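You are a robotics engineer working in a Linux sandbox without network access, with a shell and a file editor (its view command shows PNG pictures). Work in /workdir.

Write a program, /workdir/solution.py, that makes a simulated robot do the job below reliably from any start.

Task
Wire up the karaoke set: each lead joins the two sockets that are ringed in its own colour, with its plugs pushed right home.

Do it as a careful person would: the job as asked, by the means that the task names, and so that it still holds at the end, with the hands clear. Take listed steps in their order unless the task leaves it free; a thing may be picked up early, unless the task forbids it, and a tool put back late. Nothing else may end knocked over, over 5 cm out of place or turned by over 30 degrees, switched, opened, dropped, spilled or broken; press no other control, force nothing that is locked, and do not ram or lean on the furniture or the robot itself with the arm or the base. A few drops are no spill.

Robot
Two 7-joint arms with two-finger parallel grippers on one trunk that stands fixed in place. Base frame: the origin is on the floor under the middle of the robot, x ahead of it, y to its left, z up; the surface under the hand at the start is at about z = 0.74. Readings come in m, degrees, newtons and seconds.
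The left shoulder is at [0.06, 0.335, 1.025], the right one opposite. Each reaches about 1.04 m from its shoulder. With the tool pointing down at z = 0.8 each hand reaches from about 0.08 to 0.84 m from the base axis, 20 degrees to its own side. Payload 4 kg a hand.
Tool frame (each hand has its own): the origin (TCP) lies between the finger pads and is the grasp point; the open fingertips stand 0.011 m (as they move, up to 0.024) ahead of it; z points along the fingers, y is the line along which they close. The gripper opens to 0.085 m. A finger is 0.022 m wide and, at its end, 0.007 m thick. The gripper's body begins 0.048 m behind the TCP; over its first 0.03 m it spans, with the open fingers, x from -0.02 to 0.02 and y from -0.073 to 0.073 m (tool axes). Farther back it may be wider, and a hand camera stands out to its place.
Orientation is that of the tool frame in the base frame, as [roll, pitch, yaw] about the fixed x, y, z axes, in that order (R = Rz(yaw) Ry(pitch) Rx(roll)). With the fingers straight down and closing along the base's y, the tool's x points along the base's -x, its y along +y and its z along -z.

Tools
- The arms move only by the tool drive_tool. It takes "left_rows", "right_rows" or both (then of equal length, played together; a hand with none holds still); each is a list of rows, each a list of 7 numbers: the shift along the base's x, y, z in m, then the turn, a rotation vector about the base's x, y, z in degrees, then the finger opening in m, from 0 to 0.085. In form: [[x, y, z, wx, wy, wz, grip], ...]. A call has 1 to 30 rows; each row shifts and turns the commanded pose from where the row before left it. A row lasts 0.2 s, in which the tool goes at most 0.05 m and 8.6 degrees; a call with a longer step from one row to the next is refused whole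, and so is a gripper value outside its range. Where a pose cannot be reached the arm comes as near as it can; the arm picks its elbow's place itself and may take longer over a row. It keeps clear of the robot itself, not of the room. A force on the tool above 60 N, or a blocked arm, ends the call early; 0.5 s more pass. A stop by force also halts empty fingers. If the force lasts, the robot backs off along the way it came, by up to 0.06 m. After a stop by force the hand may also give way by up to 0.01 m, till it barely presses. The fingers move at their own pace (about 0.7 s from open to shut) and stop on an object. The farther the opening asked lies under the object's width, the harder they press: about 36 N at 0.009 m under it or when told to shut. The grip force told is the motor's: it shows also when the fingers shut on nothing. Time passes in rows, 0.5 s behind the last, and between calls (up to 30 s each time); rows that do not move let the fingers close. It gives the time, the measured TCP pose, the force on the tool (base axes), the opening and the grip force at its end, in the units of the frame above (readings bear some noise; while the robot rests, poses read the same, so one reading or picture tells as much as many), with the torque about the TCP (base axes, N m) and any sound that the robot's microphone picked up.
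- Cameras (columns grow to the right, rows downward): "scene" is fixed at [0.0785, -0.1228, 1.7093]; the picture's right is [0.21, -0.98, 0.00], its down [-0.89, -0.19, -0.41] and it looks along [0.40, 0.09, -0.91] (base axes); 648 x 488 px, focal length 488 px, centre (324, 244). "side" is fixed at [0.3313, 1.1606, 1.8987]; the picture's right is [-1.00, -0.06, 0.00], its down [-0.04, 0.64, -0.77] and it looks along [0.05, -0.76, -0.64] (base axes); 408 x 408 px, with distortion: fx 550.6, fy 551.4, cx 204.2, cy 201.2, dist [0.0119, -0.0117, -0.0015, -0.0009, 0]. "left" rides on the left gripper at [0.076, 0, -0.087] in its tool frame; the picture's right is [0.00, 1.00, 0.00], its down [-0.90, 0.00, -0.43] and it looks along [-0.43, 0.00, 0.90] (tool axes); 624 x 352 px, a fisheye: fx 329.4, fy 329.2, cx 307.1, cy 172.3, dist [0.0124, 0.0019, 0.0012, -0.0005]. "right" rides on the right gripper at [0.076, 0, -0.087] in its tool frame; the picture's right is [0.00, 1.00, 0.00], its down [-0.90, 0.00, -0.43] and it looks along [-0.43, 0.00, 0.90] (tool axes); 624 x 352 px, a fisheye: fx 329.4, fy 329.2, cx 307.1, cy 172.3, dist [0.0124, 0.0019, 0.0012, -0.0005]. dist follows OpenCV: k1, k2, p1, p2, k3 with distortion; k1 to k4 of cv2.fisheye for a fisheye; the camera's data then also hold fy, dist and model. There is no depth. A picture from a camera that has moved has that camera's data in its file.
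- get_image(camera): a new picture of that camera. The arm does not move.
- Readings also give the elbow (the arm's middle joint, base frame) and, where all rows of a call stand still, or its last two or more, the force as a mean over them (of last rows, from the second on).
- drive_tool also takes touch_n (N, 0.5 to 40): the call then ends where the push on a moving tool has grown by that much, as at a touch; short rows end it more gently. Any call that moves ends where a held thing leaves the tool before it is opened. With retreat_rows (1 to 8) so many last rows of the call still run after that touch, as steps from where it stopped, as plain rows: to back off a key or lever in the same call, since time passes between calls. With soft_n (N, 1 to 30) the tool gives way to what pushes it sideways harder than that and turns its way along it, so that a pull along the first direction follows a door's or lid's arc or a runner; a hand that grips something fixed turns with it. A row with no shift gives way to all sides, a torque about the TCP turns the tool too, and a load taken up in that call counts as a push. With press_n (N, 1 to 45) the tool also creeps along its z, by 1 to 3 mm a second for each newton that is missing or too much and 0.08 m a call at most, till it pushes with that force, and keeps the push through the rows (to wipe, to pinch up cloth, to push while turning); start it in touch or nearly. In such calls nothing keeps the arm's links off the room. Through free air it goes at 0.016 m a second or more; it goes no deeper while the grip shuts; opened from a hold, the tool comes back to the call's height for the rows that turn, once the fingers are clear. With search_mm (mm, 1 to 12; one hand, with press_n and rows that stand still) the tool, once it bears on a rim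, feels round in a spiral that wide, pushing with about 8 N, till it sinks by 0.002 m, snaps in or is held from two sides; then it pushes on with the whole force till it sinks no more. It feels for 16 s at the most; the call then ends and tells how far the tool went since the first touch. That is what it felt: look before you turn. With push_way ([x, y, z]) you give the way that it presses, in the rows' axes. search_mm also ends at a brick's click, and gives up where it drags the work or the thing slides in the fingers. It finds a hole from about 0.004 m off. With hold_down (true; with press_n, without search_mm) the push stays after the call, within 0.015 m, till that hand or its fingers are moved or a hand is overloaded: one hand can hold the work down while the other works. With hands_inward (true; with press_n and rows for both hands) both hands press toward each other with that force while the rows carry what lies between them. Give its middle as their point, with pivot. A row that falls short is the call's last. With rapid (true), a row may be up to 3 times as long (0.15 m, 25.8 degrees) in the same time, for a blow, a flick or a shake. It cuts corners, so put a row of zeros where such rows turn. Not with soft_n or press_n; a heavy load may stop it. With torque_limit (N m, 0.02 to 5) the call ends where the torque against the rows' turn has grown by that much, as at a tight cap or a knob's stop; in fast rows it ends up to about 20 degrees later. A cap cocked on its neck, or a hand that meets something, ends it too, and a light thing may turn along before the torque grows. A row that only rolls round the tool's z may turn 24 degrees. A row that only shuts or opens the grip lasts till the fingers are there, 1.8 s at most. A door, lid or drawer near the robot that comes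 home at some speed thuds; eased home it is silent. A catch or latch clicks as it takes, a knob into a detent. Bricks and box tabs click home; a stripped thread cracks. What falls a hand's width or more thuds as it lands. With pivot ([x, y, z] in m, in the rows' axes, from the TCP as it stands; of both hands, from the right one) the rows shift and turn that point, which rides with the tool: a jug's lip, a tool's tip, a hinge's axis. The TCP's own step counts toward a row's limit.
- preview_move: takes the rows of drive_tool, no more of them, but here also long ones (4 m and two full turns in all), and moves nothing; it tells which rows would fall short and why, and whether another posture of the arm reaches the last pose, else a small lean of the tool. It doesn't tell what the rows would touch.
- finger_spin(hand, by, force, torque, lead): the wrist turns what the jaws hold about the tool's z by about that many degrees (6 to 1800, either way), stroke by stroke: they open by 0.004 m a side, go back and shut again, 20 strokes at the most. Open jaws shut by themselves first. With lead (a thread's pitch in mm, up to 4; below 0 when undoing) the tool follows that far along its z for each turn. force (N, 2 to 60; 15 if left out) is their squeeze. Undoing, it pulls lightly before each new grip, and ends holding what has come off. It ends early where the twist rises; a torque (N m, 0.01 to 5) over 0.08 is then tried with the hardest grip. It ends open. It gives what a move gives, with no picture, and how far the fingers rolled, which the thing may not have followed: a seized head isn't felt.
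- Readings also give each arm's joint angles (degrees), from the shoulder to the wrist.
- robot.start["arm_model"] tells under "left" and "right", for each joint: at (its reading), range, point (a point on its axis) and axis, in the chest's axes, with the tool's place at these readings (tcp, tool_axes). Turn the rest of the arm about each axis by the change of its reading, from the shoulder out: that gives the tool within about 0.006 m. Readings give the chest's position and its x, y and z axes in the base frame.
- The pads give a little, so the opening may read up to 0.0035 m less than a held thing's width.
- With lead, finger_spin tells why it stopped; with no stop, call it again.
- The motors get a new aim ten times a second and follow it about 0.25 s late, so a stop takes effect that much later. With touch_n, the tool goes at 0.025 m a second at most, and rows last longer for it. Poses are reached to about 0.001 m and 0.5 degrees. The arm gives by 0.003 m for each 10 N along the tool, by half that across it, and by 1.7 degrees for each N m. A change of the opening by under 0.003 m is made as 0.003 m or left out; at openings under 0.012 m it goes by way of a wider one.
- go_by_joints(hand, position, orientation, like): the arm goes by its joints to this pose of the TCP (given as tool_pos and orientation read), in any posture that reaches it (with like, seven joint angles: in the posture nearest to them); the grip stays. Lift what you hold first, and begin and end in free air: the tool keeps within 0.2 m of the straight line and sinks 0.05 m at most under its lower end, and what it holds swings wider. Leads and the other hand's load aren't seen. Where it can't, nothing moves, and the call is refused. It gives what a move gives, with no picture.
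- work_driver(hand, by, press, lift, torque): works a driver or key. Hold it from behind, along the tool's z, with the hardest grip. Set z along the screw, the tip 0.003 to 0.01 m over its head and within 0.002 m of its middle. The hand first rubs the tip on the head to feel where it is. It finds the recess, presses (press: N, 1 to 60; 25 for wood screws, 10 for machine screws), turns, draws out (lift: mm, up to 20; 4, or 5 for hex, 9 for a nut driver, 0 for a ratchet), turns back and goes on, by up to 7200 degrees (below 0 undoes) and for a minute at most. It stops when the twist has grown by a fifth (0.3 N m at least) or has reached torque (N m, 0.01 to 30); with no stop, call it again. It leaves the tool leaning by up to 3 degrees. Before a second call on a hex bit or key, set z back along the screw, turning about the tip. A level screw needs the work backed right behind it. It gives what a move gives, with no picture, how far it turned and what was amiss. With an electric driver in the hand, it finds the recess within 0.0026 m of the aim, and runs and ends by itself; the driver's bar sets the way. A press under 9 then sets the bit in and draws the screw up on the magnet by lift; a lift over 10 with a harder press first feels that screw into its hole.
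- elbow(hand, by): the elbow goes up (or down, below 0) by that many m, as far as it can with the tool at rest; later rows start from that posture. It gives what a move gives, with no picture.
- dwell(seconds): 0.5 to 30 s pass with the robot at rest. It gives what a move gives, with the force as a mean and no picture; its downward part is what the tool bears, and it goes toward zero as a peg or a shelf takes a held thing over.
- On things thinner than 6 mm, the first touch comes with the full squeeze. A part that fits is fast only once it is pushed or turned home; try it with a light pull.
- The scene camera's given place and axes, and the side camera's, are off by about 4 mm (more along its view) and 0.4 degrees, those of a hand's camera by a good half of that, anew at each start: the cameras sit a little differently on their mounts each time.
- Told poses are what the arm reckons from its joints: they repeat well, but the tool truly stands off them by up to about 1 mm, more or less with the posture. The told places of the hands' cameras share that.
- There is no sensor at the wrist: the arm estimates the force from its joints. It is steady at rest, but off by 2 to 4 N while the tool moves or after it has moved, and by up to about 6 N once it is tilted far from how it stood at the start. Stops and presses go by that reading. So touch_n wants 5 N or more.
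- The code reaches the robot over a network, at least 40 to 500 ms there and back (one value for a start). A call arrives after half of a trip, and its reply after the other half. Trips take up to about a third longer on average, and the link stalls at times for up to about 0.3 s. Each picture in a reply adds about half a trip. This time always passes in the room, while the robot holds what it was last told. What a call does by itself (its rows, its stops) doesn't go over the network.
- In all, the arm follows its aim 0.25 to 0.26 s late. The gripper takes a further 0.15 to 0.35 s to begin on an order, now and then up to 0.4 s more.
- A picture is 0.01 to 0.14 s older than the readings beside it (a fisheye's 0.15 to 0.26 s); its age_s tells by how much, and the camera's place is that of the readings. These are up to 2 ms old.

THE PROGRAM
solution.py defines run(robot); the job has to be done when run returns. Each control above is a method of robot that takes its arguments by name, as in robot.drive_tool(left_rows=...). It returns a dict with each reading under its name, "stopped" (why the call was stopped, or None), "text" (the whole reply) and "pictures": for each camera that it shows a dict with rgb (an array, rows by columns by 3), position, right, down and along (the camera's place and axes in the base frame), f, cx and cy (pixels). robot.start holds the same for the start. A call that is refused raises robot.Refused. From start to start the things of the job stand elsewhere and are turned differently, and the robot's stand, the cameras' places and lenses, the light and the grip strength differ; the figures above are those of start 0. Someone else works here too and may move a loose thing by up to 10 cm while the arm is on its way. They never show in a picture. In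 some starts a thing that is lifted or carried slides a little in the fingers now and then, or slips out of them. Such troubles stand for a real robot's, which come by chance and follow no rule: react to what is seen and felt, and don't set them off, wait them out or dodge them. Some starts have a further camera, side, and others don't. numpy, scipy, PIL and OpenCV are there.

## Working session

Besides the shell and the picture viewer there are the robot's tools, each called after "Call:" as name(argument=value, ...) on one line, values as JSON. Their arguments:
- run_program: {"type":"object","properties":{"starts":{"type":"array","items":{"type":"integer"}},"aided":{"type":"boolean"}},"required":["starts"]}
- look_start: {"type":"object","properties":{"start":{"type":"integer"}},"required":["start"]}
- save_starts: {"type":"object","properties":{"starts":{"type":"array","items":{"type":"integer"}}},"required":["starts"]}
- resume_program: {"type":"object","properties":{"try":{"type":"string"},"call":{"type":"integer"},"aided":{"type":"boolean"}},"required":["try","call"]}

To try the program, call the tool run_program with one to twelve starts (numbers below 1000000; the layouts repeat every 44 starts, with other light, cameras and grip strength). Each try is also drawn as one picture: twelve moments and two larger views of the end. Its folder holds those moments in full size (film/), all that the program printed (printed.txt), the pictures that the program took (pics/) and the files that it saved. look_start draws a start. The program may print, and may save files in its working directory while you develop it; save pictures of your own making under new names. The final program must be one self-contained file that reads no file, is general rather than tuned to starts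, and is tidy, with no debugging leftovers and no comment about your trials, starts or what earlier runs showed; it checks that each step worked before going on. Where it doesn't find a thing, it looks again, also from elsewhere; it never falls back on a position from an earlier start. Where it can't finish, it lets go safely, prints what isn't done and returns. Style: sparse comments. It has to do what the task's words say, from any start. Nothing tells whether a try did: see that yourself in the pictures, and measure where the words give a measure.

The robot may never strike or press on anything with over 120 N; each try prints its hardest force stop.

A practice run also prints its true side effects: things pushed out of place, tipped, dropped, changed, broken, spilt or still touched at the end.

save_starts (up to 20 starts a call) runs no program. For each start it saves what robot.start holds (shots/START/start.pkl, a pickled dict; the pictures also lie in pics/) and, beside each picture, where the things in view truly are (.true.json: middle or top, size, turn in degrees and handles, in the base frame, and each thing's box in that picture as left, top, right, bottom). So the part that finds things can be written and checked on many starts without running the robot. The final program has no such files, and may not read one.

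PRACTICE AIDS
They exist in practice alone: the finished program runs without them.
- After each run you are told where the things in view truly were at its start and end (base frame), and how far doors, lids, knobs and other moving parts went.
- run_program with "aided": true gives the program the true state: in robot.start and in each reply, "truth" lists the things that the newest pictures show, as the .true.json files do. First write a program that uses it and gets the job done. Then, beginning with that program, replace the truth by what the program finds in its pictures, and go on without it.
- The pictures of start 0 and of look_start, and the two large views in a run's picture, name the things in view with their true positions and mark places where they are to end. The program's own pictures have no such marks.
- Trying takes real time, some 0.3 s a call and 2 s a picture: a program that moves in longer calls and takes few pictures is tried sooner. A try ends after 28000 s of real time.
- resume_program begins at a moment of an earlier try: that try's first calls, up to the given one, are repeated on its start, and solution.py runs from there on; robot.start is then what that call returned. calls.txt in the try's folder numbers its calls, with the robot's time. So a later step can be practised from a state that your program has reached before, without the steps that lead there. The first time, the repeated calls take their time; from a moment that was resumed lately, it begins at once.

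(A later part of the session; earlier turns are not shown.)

```bash
cd /workdir && ls && cat mk.sh && wc -l src/* && cat src/a_geom.py src/b_arm.py
```

```text
bench.pkl
core.py
data.py
dbg.py
ds.py
e1.py
e2.py
e3.py
e4.py
e5.py
e6.py
e7.py
ed.py
ev.py
ev2.py
ev3.py
ex2.py
exlib.py
final_025.py
h1.py
lay.py
lg.sh
lib.py
mk.sh
mont.py
off.py
pf.py
pics
pl.py
pl2.py
pm.py
pm2.py
pv.py
rp.py
runs
sh.py
shots
sl.py
solution.py
src
src_018
src_020
src_021
src_024
src_025
st.py
start0
t1.py
t10.py
t11.py
t2.py
t3.py
t4.py
t5.py
t6.py
t7.py
t8.py
t9.py
top.py
tp.py
tpv.py
tv.py
v
#!/bin/bash
cd /workdir; cat src/[a-f]_*.py > core.py
if [ "$1" = final ]; then cp core.py solution.py; else cat core.py dbg.py $1 > solution.py; fi
python -c "import ast;ast.parse(open('solution.py').read())"; wc -l core.py
   89 src/a_geom.py
  194 src/b_arm.py
  258 src/c_see.py
  128 src/d_set.py
  130 src/e_bot.py
  532 src/f_job.py
 1331 total
"""Wires up the karaoke set: each lead is plugged into the two sockets of its colour."""
import re
from itertools import islice

import cv2
import numpy as np
from scipy import ndimage
from scipy.sparse.csgraph import dijkstra
from scipy.spatial.transform import Rotation

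UP = np.array([0.0, 0.0, 1.0])
HANDS = ("left", "right")
TABLE = 0.74
SOCKET_Z = TABLE + 0.042
CABLES = TABLE + 0.04
COLOURS = ("yellow", "white", "red", "blue")
PIN = {"yellow": 0.010, "white": 0.010, "red": 0.010, "blue": 0.030}
RADIUS = {"yellow": 0.0065, "white": 0.0065, "red": 0.0065, "blue": 0.0075}
BODY = 0.028
DEPTH = 0.15
CABLE_RADIUS = 0.002
WIDE, AJAR, SHUT = 0.085, 0.03, 0.0
TILTS = (45, 35, 52, 25)
ROLLS = (0, -12, 12, -24, 24, -36, 36)
CAMERA = np.array([0.076, 0.0, -0.087])


# ---------------------------------------------------------------- geometry

def unit(v):
    v = np.asarray(v, float)
    return v / np.linalg.norm(v, axis=-1, keepdims=True)


def wrap(degrees):
    return (degrees + 180.0) % 360.0 - 180.0


def ahead(heading):
    return np.array([np.cos(np.radians(heading)), np.sin(np.radians(heading)), 0.0])


def beside(heading):
    return ahead(heading + 90.0)


def heading_of(v):
    return float(np.degrees(np.arctan2(v[1], v[0])))


def turn(axis, degrees):
    return Rotation.from_rotvec(np.asarray(axis) * np.radians(degrees)).as_matrix()


def turn_between(a, b):
    return Rotation.from_matrix(b @ np.swapaxes(a, -1, -2)).as_rotvec(degrees=True)


def hand_axes(heading, tilt, roll=0.0):
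    """Fingers tilted from straight down toward the heading, the camera on that side."""
    a, t = ahead(heading), np.radians(tilt)
    z, x = a * np.sin(t) - UP * np.cos(t), a * np.cos(t) + UP * np.sin(t)
    return turn(a, roll) @ np.column_stack([x, np.cross(z, x), z])


def between(a, b, step=0.04, degrees=12.0):
    """Poses (place, axes, opening) from after a up to b."""
    w = turn_between(a[1], b[1])
    n = int(max(1, np.ceil(np.linalg.norm(b[0] - a[0]) / step), np.ceil(np.linalg.norm(w) / degrees)))
    return [(a[0] + (b[0] - a[0]) * k / n, turn(w, k / n) @ a[1], b[2]) for k in range(1, n + 1)]


def shifted(pose, by, opening=None):
    return pose[0] + by, pose[1], pose[2] if opening is None else opening


def spread(poses, points):
    """The x and y of points given in the frame of each pose (x, y, heading)."""
    poses = np.atleast_2d(poses)
    c, s = np.cos(np.radians(poses[:, 2:])), np.sin(np.radians(poses[:, 2:]))
    return poses[:, :1] + c * points[:, 0] - s * points[:, 1], poses[:, 1:2] + s * points[:, 0] + c * points[:, 1]


def grid(*axes):
    return np.stack(np.meshgrid(*axes, indexing="ij"), -1).reshape(-1, len(axes))


def span(half, step):
    return np.arange(-round(half / step), round(half / step) + 1) * step

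# ---------------------------------------------------------------- arms

# Balls that cover the shut hand, in the tool frame: x, y, z, radius; and their shift as it opens.
HAND_BALLS = np.array([
    [0, 0.004, 0.012, 0.013], [0, -0.004, 0.012, 0.013],
    [0, 0.030, -0.030, 0.022], [0, -0.030, -0.030, 0.022],
    [0, 0.040, -0.060, 0.022], [0, -0.040, -0.060, 0.022],
    [0, 0, -0.090, 0.042], [0, 0, -0.130, 0.046],
    [0.082, 0, -0.098, 0.024], [-0.045, 0, -0.110, 0.028],
    [0.062, 0.028, -0.155, 0.022], [0.062, -0.028, -0.155, 0.022]])
SPREAD = np.r_[[[0, side * y, z] for y, z in ((0.5, -0.12), (0.28, -0.08), (0.12, 0)) for side in (1, -1)], np.zeros((6, 3))]
# Balls along the links: first joint, second joint, share of the way, radius.
LINK_BALLS = [(1, 3, 0.25, 0.06), (1, 3, 0.5, 0.055), (1, 3, 0.75, 0.06), (1, 3, 1.0, 0.068),
              (3, 5, 0.3, 0.055), (3, 5, 0.65, 0.05), (3, 5, 1.0, 0.06),
              (5, 6, 0.4, 0.048), (5, 6, 0.8, 0.048)]
RADII = np.r_[[b[3] for b in LINK_BALLS], HAND_BALLS[:, 3]]
SWIVELS = np.radians(np.arange(-90, 91, 6.0))


def about(axis, angles):
    k = np.array([[0, -axis[2], axis[1]], [axis[2], 0, -axis[0]], [-axis[1], axis[0], 0]])
    return np.eye(3) + np.sin(angles)[:, None, None] * k + (1 - np.cos(angles))[:, None, None] * (k @ k)


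class Arm:
    """Kinematics of one arm; joint angles come in rows, in degrees."""

    def __init__(self, model, origin, axes):
        self.limits = np.array(model["range"], float)
        self.points = np.array(model["point"]) @ axes + origin
        self.axes = unit(np.array(model["axis"]) @ axes)
        self.tcp = np.array(model["tcp"]) @ axes + origin
        self.tool = Rotation.from_matrix((np.array(model["tool_axes"]) @ axes).T).as_matrix()
        self.tcp, self.tool, self.points, self.axes = (v[0] for v in self.fk(-np.array(model["at"])))
        self.signs = np.sign(self.axes[:, 1] + self.axes[:, 2])

    def fk(self, q):
        q = np.radians(np.atleast_2d(q))
        r, t = np.tile(np.eye(3), (len(q), 1, 1)), np.zeros((len(q), 3))
        points, axes = [], []
        for i in range(7):
            points.append(r @ self.points[i] + t)
            axes.append(r @ self.axes[i])
            r = r @ about(self.axes[i], q[:, i])
            t = points[-1] - r @ self.points[i]
        return r @ self.tcp + t, r @ self.tool, np.stack(points, 1), np.stack(axes, 1)

    def track(self, q, pose, rounds=3):
        """The least joint motion to the pose, as the controller makes it, and what is left over."""
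        for k in range(rounds + 1):
            p, r, points, axes = self.fk(q)
            e = np.c_[pose[0] - p, 0.3 * np.radians(turn_between(r, pose[1]))]
            if k == rounds:
                return q, np.linalg.norm(e, axis=1)
            jt = np.concatenate([np.cross(axes, p[:, None] - points), 0.3 * axes], 2)
            dq = jt @ np.linalg.solve(np.swapaxes(jt, 1, 2) @ jt + 2e-5 * np.eye(6), e[..., None])
            q = q + np.clip(np.degrees(dq[..., 0]), -15, 15)

    def postures(self, pose):
        """Joint angles for the pose, for every place of the elbow and both ways of the wrist."""
        shoulder = self.points[1]
        upper, fore, hand = self.points[3, 2] - shoulder[2], self.points[5, 2] - self.points[3, 2], self.tcp[2] - self.points[5, 2]
        reach = pose[0] - hand * pose[1][:, 2] - shoulder
        d = np.linalg.norm(reach)
        if not upper - fore + 0.05 < d < upper + fore - 0.005:
            return np.zeros((0, 7))
        u = reach / d
        v = unit(UP - u[2] * u)
        c = (upper ** 2 + d ** 2 - fore ** 2) / (2 * upper * d)
        e1 = u * c + np.sqrt(1 - c * c) * (np.outer(np.cos(SWIVELS), v) + np.outer(np.sin(SWIVELS), np.cross(u, v)))
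        r, angles = np.tile(np.eye(3), (len(e1), 1, 1)), []
        for link in (e1, (reach - upper * e1) / fore, np.tile(pose[1][:, 2], (len(e1), 1))):
            f = np.einsum("nji,nj->ni", r, link)
            angles += [np.arctan2(f[:, 1], f[:, 0]), np.arccos(np.clip(f[:, 2], -1, 1))]
            r = r @ about(UP, angles[-2]) @ about((0, 1, 0), angles[-1])
        m = np.swapaxes(r, 1, 2) @ pose[1] @ self.tool.T
        q = np.degrees(np.column_stack(angles + [np.arctan2(m[:, 1, 0], m[:, 0, 0])])) * self.signs
        q = np.r_[q, q * [1, 1, 1, 1, 1, -1, 1] + [0, 0, 0, 0, 180, 0, 180]]
        q, miss = self.track(wrap(q), pose, 2)
        return q[(miss < 0.002) & (self.slack(q) > 1.0)]

    def slack(self, q):
        q = np.atleast_2d(q)
        room = np.minimum(q - self.limits[:, 0], self.limits[:, 1] - q)
        return (room * [1, 1, 1, 2.5, 1, 1, 1]).min(1)

    def swing(self, a, b):
        """How far the tool strays from the straight line as the joints go from a to b; sinking counts five times."""
        p = self.fk(np.linspace(a, b, 15))[0]
        return max(np.linalg.norm(p - np.linspace(p[0], p[-1], 15), axis=1).max(), 5 * (min(p[0, 2], p[-1, 2]) - p[:, 2].min()))

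    def balls(self, q, opening):
        p, r, points, _ = self.fk(q)
        links = np.stack([points[:, a] * (1 - s) + points[:, b] * s for a, b, s, _ in LINK_BALLS], 1)
        return np.concatenate([links, p[:, None] + (HAND_BALLS[:, :3] + opening * SPREAD) @ np.swapaxes(r, 1, 2)], 1)


class Room:
    """What an arm has to keep clear of: boxes, the table, the wall on the right, the robot itself."""

    def __init__(self, arm, boxes, wall, other):
        self.arm, self.wall, self.other = arm, wall, other
        self.boxes = [(centre, turn(UP, heading), half) for centre, heading, half in boxes]

    def gaps(self, q, opening, floor=TABLE):
        """The least gaps of the links, of the hand and of the fingertips."""
        c = self.arm.balls(q, opening)
        d = np.minimum(c[..., 1] - self.wall, c[..., 2] - floor)
        d = np.minimum(d, np.hypot(c[..., 0], c[..., 1]) - 0.08)
        for centre, axes, half in self.boxes:
            local = np.abs((c - centre) @ axes) - half
            d = np.minimum(d, np.linalg.norm(np.maximum(local, 0), axis=-1) + np.minimum(local.max(-1), 0))
        apart = np.linalg.norm(c[:, :, None] - self.other, axis=-1) - RADII - 0.02
        d = np.minimum(d, apart.min(-1))
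        own = np.linalg.norm(c[:, 6:, None] - (self.arm.points[1] - np.outer([0, 0.1, 0.2], UP)), axis=-1) - 0.065
        d[:, 6:] = np.minimum(d[:, 6:], own.min(-1))
        d = d - RADII
        n = len(LINK_BALLS)
        return d[:, :n].min(1), d[:, n + 2:].min(1), d[:, n:n + 2].min(1)

    def cost(self, q, opening):
        links, hand, tips = self.gaps(q, opening)
        slack = self.arm.slack(q)
        cost = (np.maximum(0.06 - links, 0) / 0.02) ** 2 + (np.maximum(0.015 - hand, 0) / 0.008) ** 2
        cost += (np.maximum(20 - slack, 0) / 8) ** 2 + (q[:, 2] / 70) ** 2
        cost += 3 * np.exp(-(q[:, 5] / 15) ** 2) * np.sin(np.radians(q[:, 4])) ** 2
        return np.where((links < 0.015) | (hand < 0.002) | (tips < -0.001) | (slack < 4), np.inf, cost)

    def follow(self, q, poses):
        """For each posture at the first pose, the worst cost on straight moves through the others."""
        q, worst = q.copy(), np.zeros(len(q))
        for pose in (p for a, b in zip(poses, poses[1:]) for p in between(a, b)):
            live = np.isfinite(worst)
            if not live.any():
                break
            q[live], miss = self.arm.track(q[live], pose)
            worst[live] = np.where(miss < 0.002, np.maximum(worst[live], self.cost(q[live], pose[2])), np.inf)
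        return worst

    def starts(self, poses, onward=None):
        """Postures at the first pose from which straight moves reach the others, and what each costs."""
        q = self.arm.postures(poses[0])
        cost = self.cost(q, poses[0][2]) if len(q) else np.zeros(0)
        live = np.isfinite(cost)
        cost[live] = np.maximum(cost[live], (onward or self).follow(q[live], poses))
        return q[np.isfinite(cost)], cost[np.isfinite(cost)]

    def effort(self, poses):
        return self.starts(poses)[1].min(initial=np.inf)

    def passable(self, a, b, opening, margins, leash):
        """Whether the joints can go straight from a to b; near the ends as close as the ends are."""
        s = np.linspace(0, 1, int(np.abs(b - a).max() / 3) + 3)
        q = a + s[:, None] * (b - a)
        p = self.arm.fk(q)[0]
        if (p < (0.17, -0.6, TABLE)).any() or (p > (0.8, 0.4, 1.4)).any() or self.arm.swing(a, b) > 0.25:
            return False
        if leash is not None:
            reach = np.linalg.norm(p - leash, axis=1)
            if reach.max() > max(0.36, reach[0] + 0.01, reach[-1] + 0.01):
                return False
        return all((gap >= np.minimum(margin, np.minimum(gap[0] + 0.08 * s, gap[-1] + 0.08 * (1 - s)) - 0.003)).all()
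                   for gap, margin in zip(self.gaps(q, opening, CABLES), margins))

    def route(self, start, goals, costs, known, opening, margins, leash, random):
        """Postures that lead from the start to one of the goals, and which goal that is; known postures may help."""
        for count in (0, 60, 150, 300, 300):
            share = random.beta(0.6, 0.6, (8 * count + 1, 1))
            via = start + share * (goals[random.integers(len(goals), size=len(share))] - start)
            via += random.normal(size=via.shape) * random.uniform(4, 15 + count / 10, share.shape)
            roomy = np.all([gap > margin + 0.01 for gap, margin in zip(self.gaps(via, opening, CABLES), margins)], 0)
            via = via[roomy & (self.arm.slack(via) > 6) & (np.abs(via[:, 5]) > 8)][:count]
            nodes = np.r_[[start], goals, via, np.reshape(known[-12:] if count else [], (-1, 7))]
            p = self.arm.fk(nodes)[0]
            weights = 1 + np.linalg.norm(nodes[:, None] - nodes, axis=-1) / 100 + np.linalg.norm(p[:, None] - p, axis=-1) / 0.15
            weights[1:len(goals) + 1] = 0
            good = set()
            for _ in range(40 + 3 * count):
                far, back = dijkstra(weights, indices=0, return_predecessors=True)
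                totals = far[1:len(goals) + 1] + costs
                if not totals.min() < (np.inf if count else costs.min() + 9):
                    break
                path = [int(totals.argmin()) + 1]
                while path[0]:
                    path.insert(0, int(back[path[0]]))
                for i, j in zip(path, path[1:]):
                    if (i, j) not in good and not self.passable(nodes[i], nodes[j], opening, margins, leash):
                        weights[i, j] = 0
                        break
                    good.add((i, j))
                else:
                    return nodes[path[1:]], path[-1] - 1
        return None, None
```

```bash
cd /workdir && cat src/d_set.py src/e_bot.py
```

```text
# ---------------------------------------------------------------- the set

class Setback(Exception):
    """A step did not work; the job goes on from a fresh look."""


class Socket:
    def __init__(self, device, colour, offset):
        self.device, self.colour, self.offset = device, colour, offset
        self.filled = self.home = self.missed = False

    @property
    def place(self):
        return self.device.place + self.offset * beside(self.device.heading)

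    def __str__(self):
        return f"the {self.colour} socket of the {self.device.name}"


class Device:
    """A unit of the row. Its place is the middle of its panel, at socket height."""

    def __init__(self, name, half_width, offsets, blocks, push_tilts, push_opening):
        self.name, self.half_width, self.offsets, self.blocks = name, half_width, offsets, blocks
        self.push_tilts, self.push_opening = push_tilts, push_opening
        self.place, self.heading, self.sockets = None, 0.0, []
        self.backed, self.tries = False, 0

    def boxes(self):
        foot, a = np.r_[self.place[:2], TABLE], ahead(self.heading)
        boxes = [(foot + a * (near + far) / 2 + UP * (low + high) / 2, self.heading, np.array([(far - near) / 2, half, (high - low) / 2]))
                 for near, far, half, low, high in self.blocks]
        return boxes + [(s.place - 0.022 * a, self.heading, np.array([0.022, 0.007, 0.007])) for s in self.sockets if s.filled]

    def hides(self, point):
        return (point - self.place) @ ahead(self.heading) > 0 and abs((point - self.place) @ beside(self.heading)) < self.half_width + 0.03

    def locate(self, view, rings):
        """Takes its pose from rings (socket, place) that the view shows."""
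        socket, place = rings[0]
        if len(rings) > 1:
            way = (rings[-1][1] - place) / (rings[-1][0].offset - socket.offset)
            self.heading = heading_of(way) - 90.0
        elif len(self.sockets) == 1:
            self.heading = view.panel_heading(place, self.half_width - socket.offset, -self.half_width - socket.offset)
        self.place = np.mean([place - socket.offset * beside(self.heading) for socket, place in rings], 0)

    def push_path(self, rail, tilt):
        """Hand poses that turn it square with one fingertip, following its panel, and slide it to the rail."""
        side = 1.0 if self.heading > 0 else -1.0
        lever, t = self.push_opening / 2 + 0.004, np.radians(tilt)
        lead = tip_reach(self.push_opening) * np.sin(t) + 0.011 * np.cos(t)
        height = TABLE + 0.018 + tip_reach(self.push_opening) * np.cos(t) + 0.011 * np.sin(t)
        gyration = (DEPTH ** 2 + 4 * self.half_width ** 2) / 13.5

        def pose(centre, h, press):
            tip = centre - (DEPTH / 2 - press) * ahead(h) + side * lever * beside(h)
            place = tip - lead * ahead(h / 2) - side * lever * beside(h / 2)
            return np.r_[place[:2], height], hand_axes(h / 2, tilt), self.push_opening

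        def corner(h):
            return DEPTH / 2 * ahead(h) - side * self.half_width * beside(h)

        centre = self.place + DEPTH / 2 * ahead(self.heading)
        poses = [shifted(pose(centre, self.heading, -0.04), 0.04 * UP), pose(centre, self.heading, -0.015), pose(centre, self.heading, 0.003)]
        headings = np.linspace(self.heading, 0, int(abs(self.heading) / 3) + 2)
        for before, h in zip(headings, headings[1:]):
            free = centre + ahead(h) * gyration / lever * np.radians(abs(before - h))
            centre = free if (free + corner(h))[0] < rail else centre + corner(before) - corner(h)
            poses.append(pose(centre, h, 0.005))
        return poses + [shifted(poses[-1], ahead(0) * (rail - DEPTH / 2 - centre[0]))]


def karaoke_set():
    """The units from left to right. Blocks: from and to what depth, half width, from and to what height."""
    return [Device("screen", 0.075, [-0.03], [(0, DEPTH, 0.075, 0, 0.074), (0.07, 0.13, 0.0925, 0.08, 0.225)], (40, 35, 45, 28), WIDE),
            Device("player", 0.095, [0.055, 0.0, -0.055], [(0, DEPTH, 0.095, 0, 0.074)], (40, 35, 45, 28), 0.045),
            Device("speaker", 0.0825, [0.054, 0.0, -0.054], [(0, DEPTH, 0.0825, 0, 0.25), (-0.006, 0, 0.065, 0.08, 0.23)], (55, 50, 45), 0.045),
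            Device("microphone", 0.04, [0.0], [(0, DEPTH, 0.04, 0, 0.074), (0.07, 0.13, 0.012, 0.07, 0.2),
                                               (0.02, 0.1, 0.03, 0.18, 0.275)], (35, 30, 40, 25), 0.042)]


def tip_reach(opening):
    """How far the fingertips stand ahead of the TCP."""
    return 0.024 - 0.013 * (opening / WIDE) ** 2.5


def pinch_pose(piece, radius, tilt, skew=0.0):
    """The open hand astride a piece of a lead (x, y, heading), its fingers' lowest corners all but on the table."""
    t, across, heading = np.radians(tilt), np.radians(wrap(2 * skew) / 2), piece[2] + skew
    opening = max(0.02, 2 * radius / np.cos(across) + 0.018 * abs(np.tan(across)) + 0.011)
    place = piece[:2] - ahead(heading)[:2] * 0.024 * np.sin(t)
    return np.r_[place, TABLE + 0.0007 + 0.024 * np.cos(t) + 0.011 * np.sin(t)], hand_axes(heading, tilt), opening


def grasp_pose(plug, tilt):
    """The fingers on the plug's body, their front corners just behind its front."""
    middle = plug.front - ahead(plug.heading) * (0.003 + 0.011 * np.cos(np.radians(tilt)))
    return pinch_pose(np.r_[middle[:2], plug.heading], RADIUS[plug.colour], tilt)


def view_pose(target, heading, elevation, distance):
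    axes = hand_axes(heading, 115.5 - elevation)
    return target - axes @ (distance * unit([-0.43, 0, 0.9]) + CAMERA), axes, WIDE


class Hold:
    """How a plug lies to the hand that took it, or its cable, at the pose."""

    def __init__(self, plug, pose, reach=0.0):
        self.plug, self.grasp, self.reach, self.colour = plug, pose, reach, plug.colour
        self.offset = (plug.front - pose[0]) @ pose[1] * [1, 0, 1]
        self.tilt = float(np.degrees(np.arctan2(pose[1][2, 0], -pose[1][2, 2])))

    def laid(self, spot):
        """The hand's pose with the plug laid at the spot (x, y, heading)."""
        spin = turn(UP, spot[2] - self.plug.heading)
        return np.r_[spot[:2], self.plug.middle[2]] + spin @ (self.grasp[0] - self.plug.middle), spin @ self.grasp[1], SHUT

    def way_in(self, socket, roll):
        """Arrival, the pin before the socket with the ring in view, and home."""
        axes = hand_axes(socket.device.heading, self.tilt, roll)
        home = socket.place - axes @ self.offset, axes, SHUT
        way = ahead(socket.device.heading)
        before = shifted(home, -way * max(PIN[self.colour] + 0.02, 0.045 + axes @ (CAMERA - self.offset) @ way))
        return [shifted(before, 0.035 * UP), before, home]


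# ---------------------------------------------------------------- moving

class Body:
    """The robot's readings and its moves among the things it knows of."""

    def __init__(self, robot):
        self.robot, self.read = robot, dict(robot.start)
        chest = np.array(self.read["chest position"]), np.array(self.read["chest axes"])
        self.arms = {hand: Arm(self.read["arm_model"][hand], *chest) for hand in HANDS}
        self.opening = dict.fromkeys(HANDS, WIDE)
        self.skew = dict.fromkeys(HANDS, 0.0)
        self.held = dict.fromkeys(HANDS)
        self.trail = {hand: [] for hand in HANDS}
        self.random = np.random.default_rng(0)
        self.devices, self.face, self.snapped = [], 0.58, False
        self.wall = (self.arms["right"].balls(self.joints("right"), WIDE)[0, :, 1] - RADII).min() - 0.02

    def call(self, tool, **arguments):
        try:
            reply = getattr(self.robot, tool)(**arguments)
        except self.robot.Refused as refusal:
            raise Setback(f"{tool} was refused: {refusal}")
        self.read.update(reply)
        self.snapped |= bool(re.search("heard:.*(snap|click)", reply["text"]))
        return reply

    def pose(self, hand):
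        axes = Rotation.from_euler("xyz", self.read[hand + "_orientation"], degrees=True).as_matrix()
        return np.array(self.read[hand + "_tool_pos"]), axes, self.opening[hand]

    def joints(self, hand):
        return np.array(self.read[hand + "_joint angles"])

    def force(self, hand):
        return np.array(self.read[hand + "_ft_force"])

    def width(self, hand):
        return self.read[hand + "_grip_width"]

    def holds(self, hand):
        return self.opening[hand] == SHUT and self.width(hand) > 0.0012

    def look(self, hand):
        view = View(self.call("get_image", camera=hand)["pictures"][hand], self.opening[hand] == WIDE)
        view.eye += self.skew[hand] * view.axes[0]
        return view

    def room(self, hand, without=None):
        other = HANDS[1 - HANDS.index(hand)]
        boxes = [box for device in self.devices if device is not without for box in device.boxes()]
        if not self.devices:
            boxes = [(np.array([self.face + 0.27, 0, TABLE]), 0.0, np.array([0.3, 1.0, 0.26]))]
        return Room(self.arms[hand], boxes, self.wall, self.arms[other].balls(self.joints(other), self.opening[other])[0])

    def drive(self, hand, steps, **options):
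        """Runs steps (shift, turn, opening) and returns the last reply."""
        rows = [[*map(float, shift), *map(float, spin), float(opening)] for shift, spin, opening in steps]
        for k in range(0, len(rows), 30):
            self.opening[hand] = rows[k:k + 30][-1][6]
            reply = self.call("drive_tool", **{hand + "_rows": rows[k:k + 30]}, **options)
            if reply["stopped"]:
                break
        return reply

    def line(self, hand, *poses, step=0.03, **options):
        """Goes straight from pose to pose; returns why it stopped early, if it did."""
        path = [self.pose(hand)]
        for pose in poses:
            path += between(path[-1], pose, step, 6.0)
        return self.drive(hand, [(b[0] - a[0], turn_between(a[1], b[1]), b[2]) for a, b in zip(path, path[1:])], **options)["stopped"]

    def glide(self, hand, *poses, step=0.02):
        """Goes straight through free air, and keeps hold of what it carries."""
        carrying = self.holds(hand)
        stopped = self.line(hand, *poses, step=step)
        if stopped or carrying and not self.holds(hand):
            raise Setback(f"the {hand} hand lost its load or was stopped: {stopped}")

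    def grip(self, hand, opening):
        self.held[hand] = None
        self.drive(hand, [(np.zeros(3), np.zeros(3), opening)] * 3)

    def hop(self, hand, q, pose=None):
        """Goes straight by the joints; in halves where the robot refuses the whole swing."""
        start, carrying = self.joints(hand), self.holds(hand)
        place, axes = pose[:2] if pose else (v[0] for v in self.arms[hand].fk(q)[:2])
        angles = Rotation.from_matrix(axes).as_euler("xyz", degrees=True)
        reply = None
        if self.arms[hand].swing(start, q) < 0.15:
            try:
                reply = self.call("go_by_joints", hand=hand, position=place.tolist(), orientation=angles.tolist(), like=q.tolist())
            except Setback:
                if np.abs(q - start).max() < 15:
                    raise
        if reply is None:
            self.hop(hand, (start + q) / 2)
            self.hop(hand, q, pose)
        elif reply["stopped"] or carrying and not self.holds(hand):
            raise Setback(f"the {hand} arm lost its load or was stopped: {reply['stopped']}")

    def travel(self, hand, ways, without=None, leash=None):
        """Goes to the start of the easiest of the ways (poses, cost), and returns its number."""
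        room, onward = self.room(hand), self.room(hand, without)
        carrying = self.holds(hand)
        straight = [room.follow(self.joints(hand)[None], [self.pose(hand)] + poses)[0] + extra for poses, extra in ways]
        found = [] if carrying and min(straight) < 15 else [
            (cost + extra, k, q) for k, (poses, extra) in enumerate(ways) for q, cost in zip(*room.starts(poses, onward))]
        path = None
        if found:
            found.sort(key=lambda f: f[0] + np.linalg.norm(f[2] - self.joints(hand)) / 100)
            costs, numbers, goals = (np.array(column) for column in zip(*found[:24]))
            margins = (0.025, 0.025, 0.05 if carrying else 0.03)
            path, k = room.route(self.joints(hand), goals, costs, self.trail[hand], self.opening[hand], margins, leash, self.random)
        if path is None and np.isinf(min(straight)):
            raise Setback(f"the {hand} arm finds no free way")
        number = int(np.argmin(straight) if path is None else numbers[k])
        arrival = ways[number][0][0]
        self.trail[hand].append(self.joints(hand))
        if path is None:
            self.glide(hand, arrival, step=0.02)
        else:
            self.trail[hand] += list(path)
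            for q in path[:-1]:
                self.hop(hand, q)
            self.hop(hand, path[-1], arrival)
        if abs(arrival[2] - self.opening[hand]) > 0.002:
            self.grip(hand, arrival[2])
        return number
```

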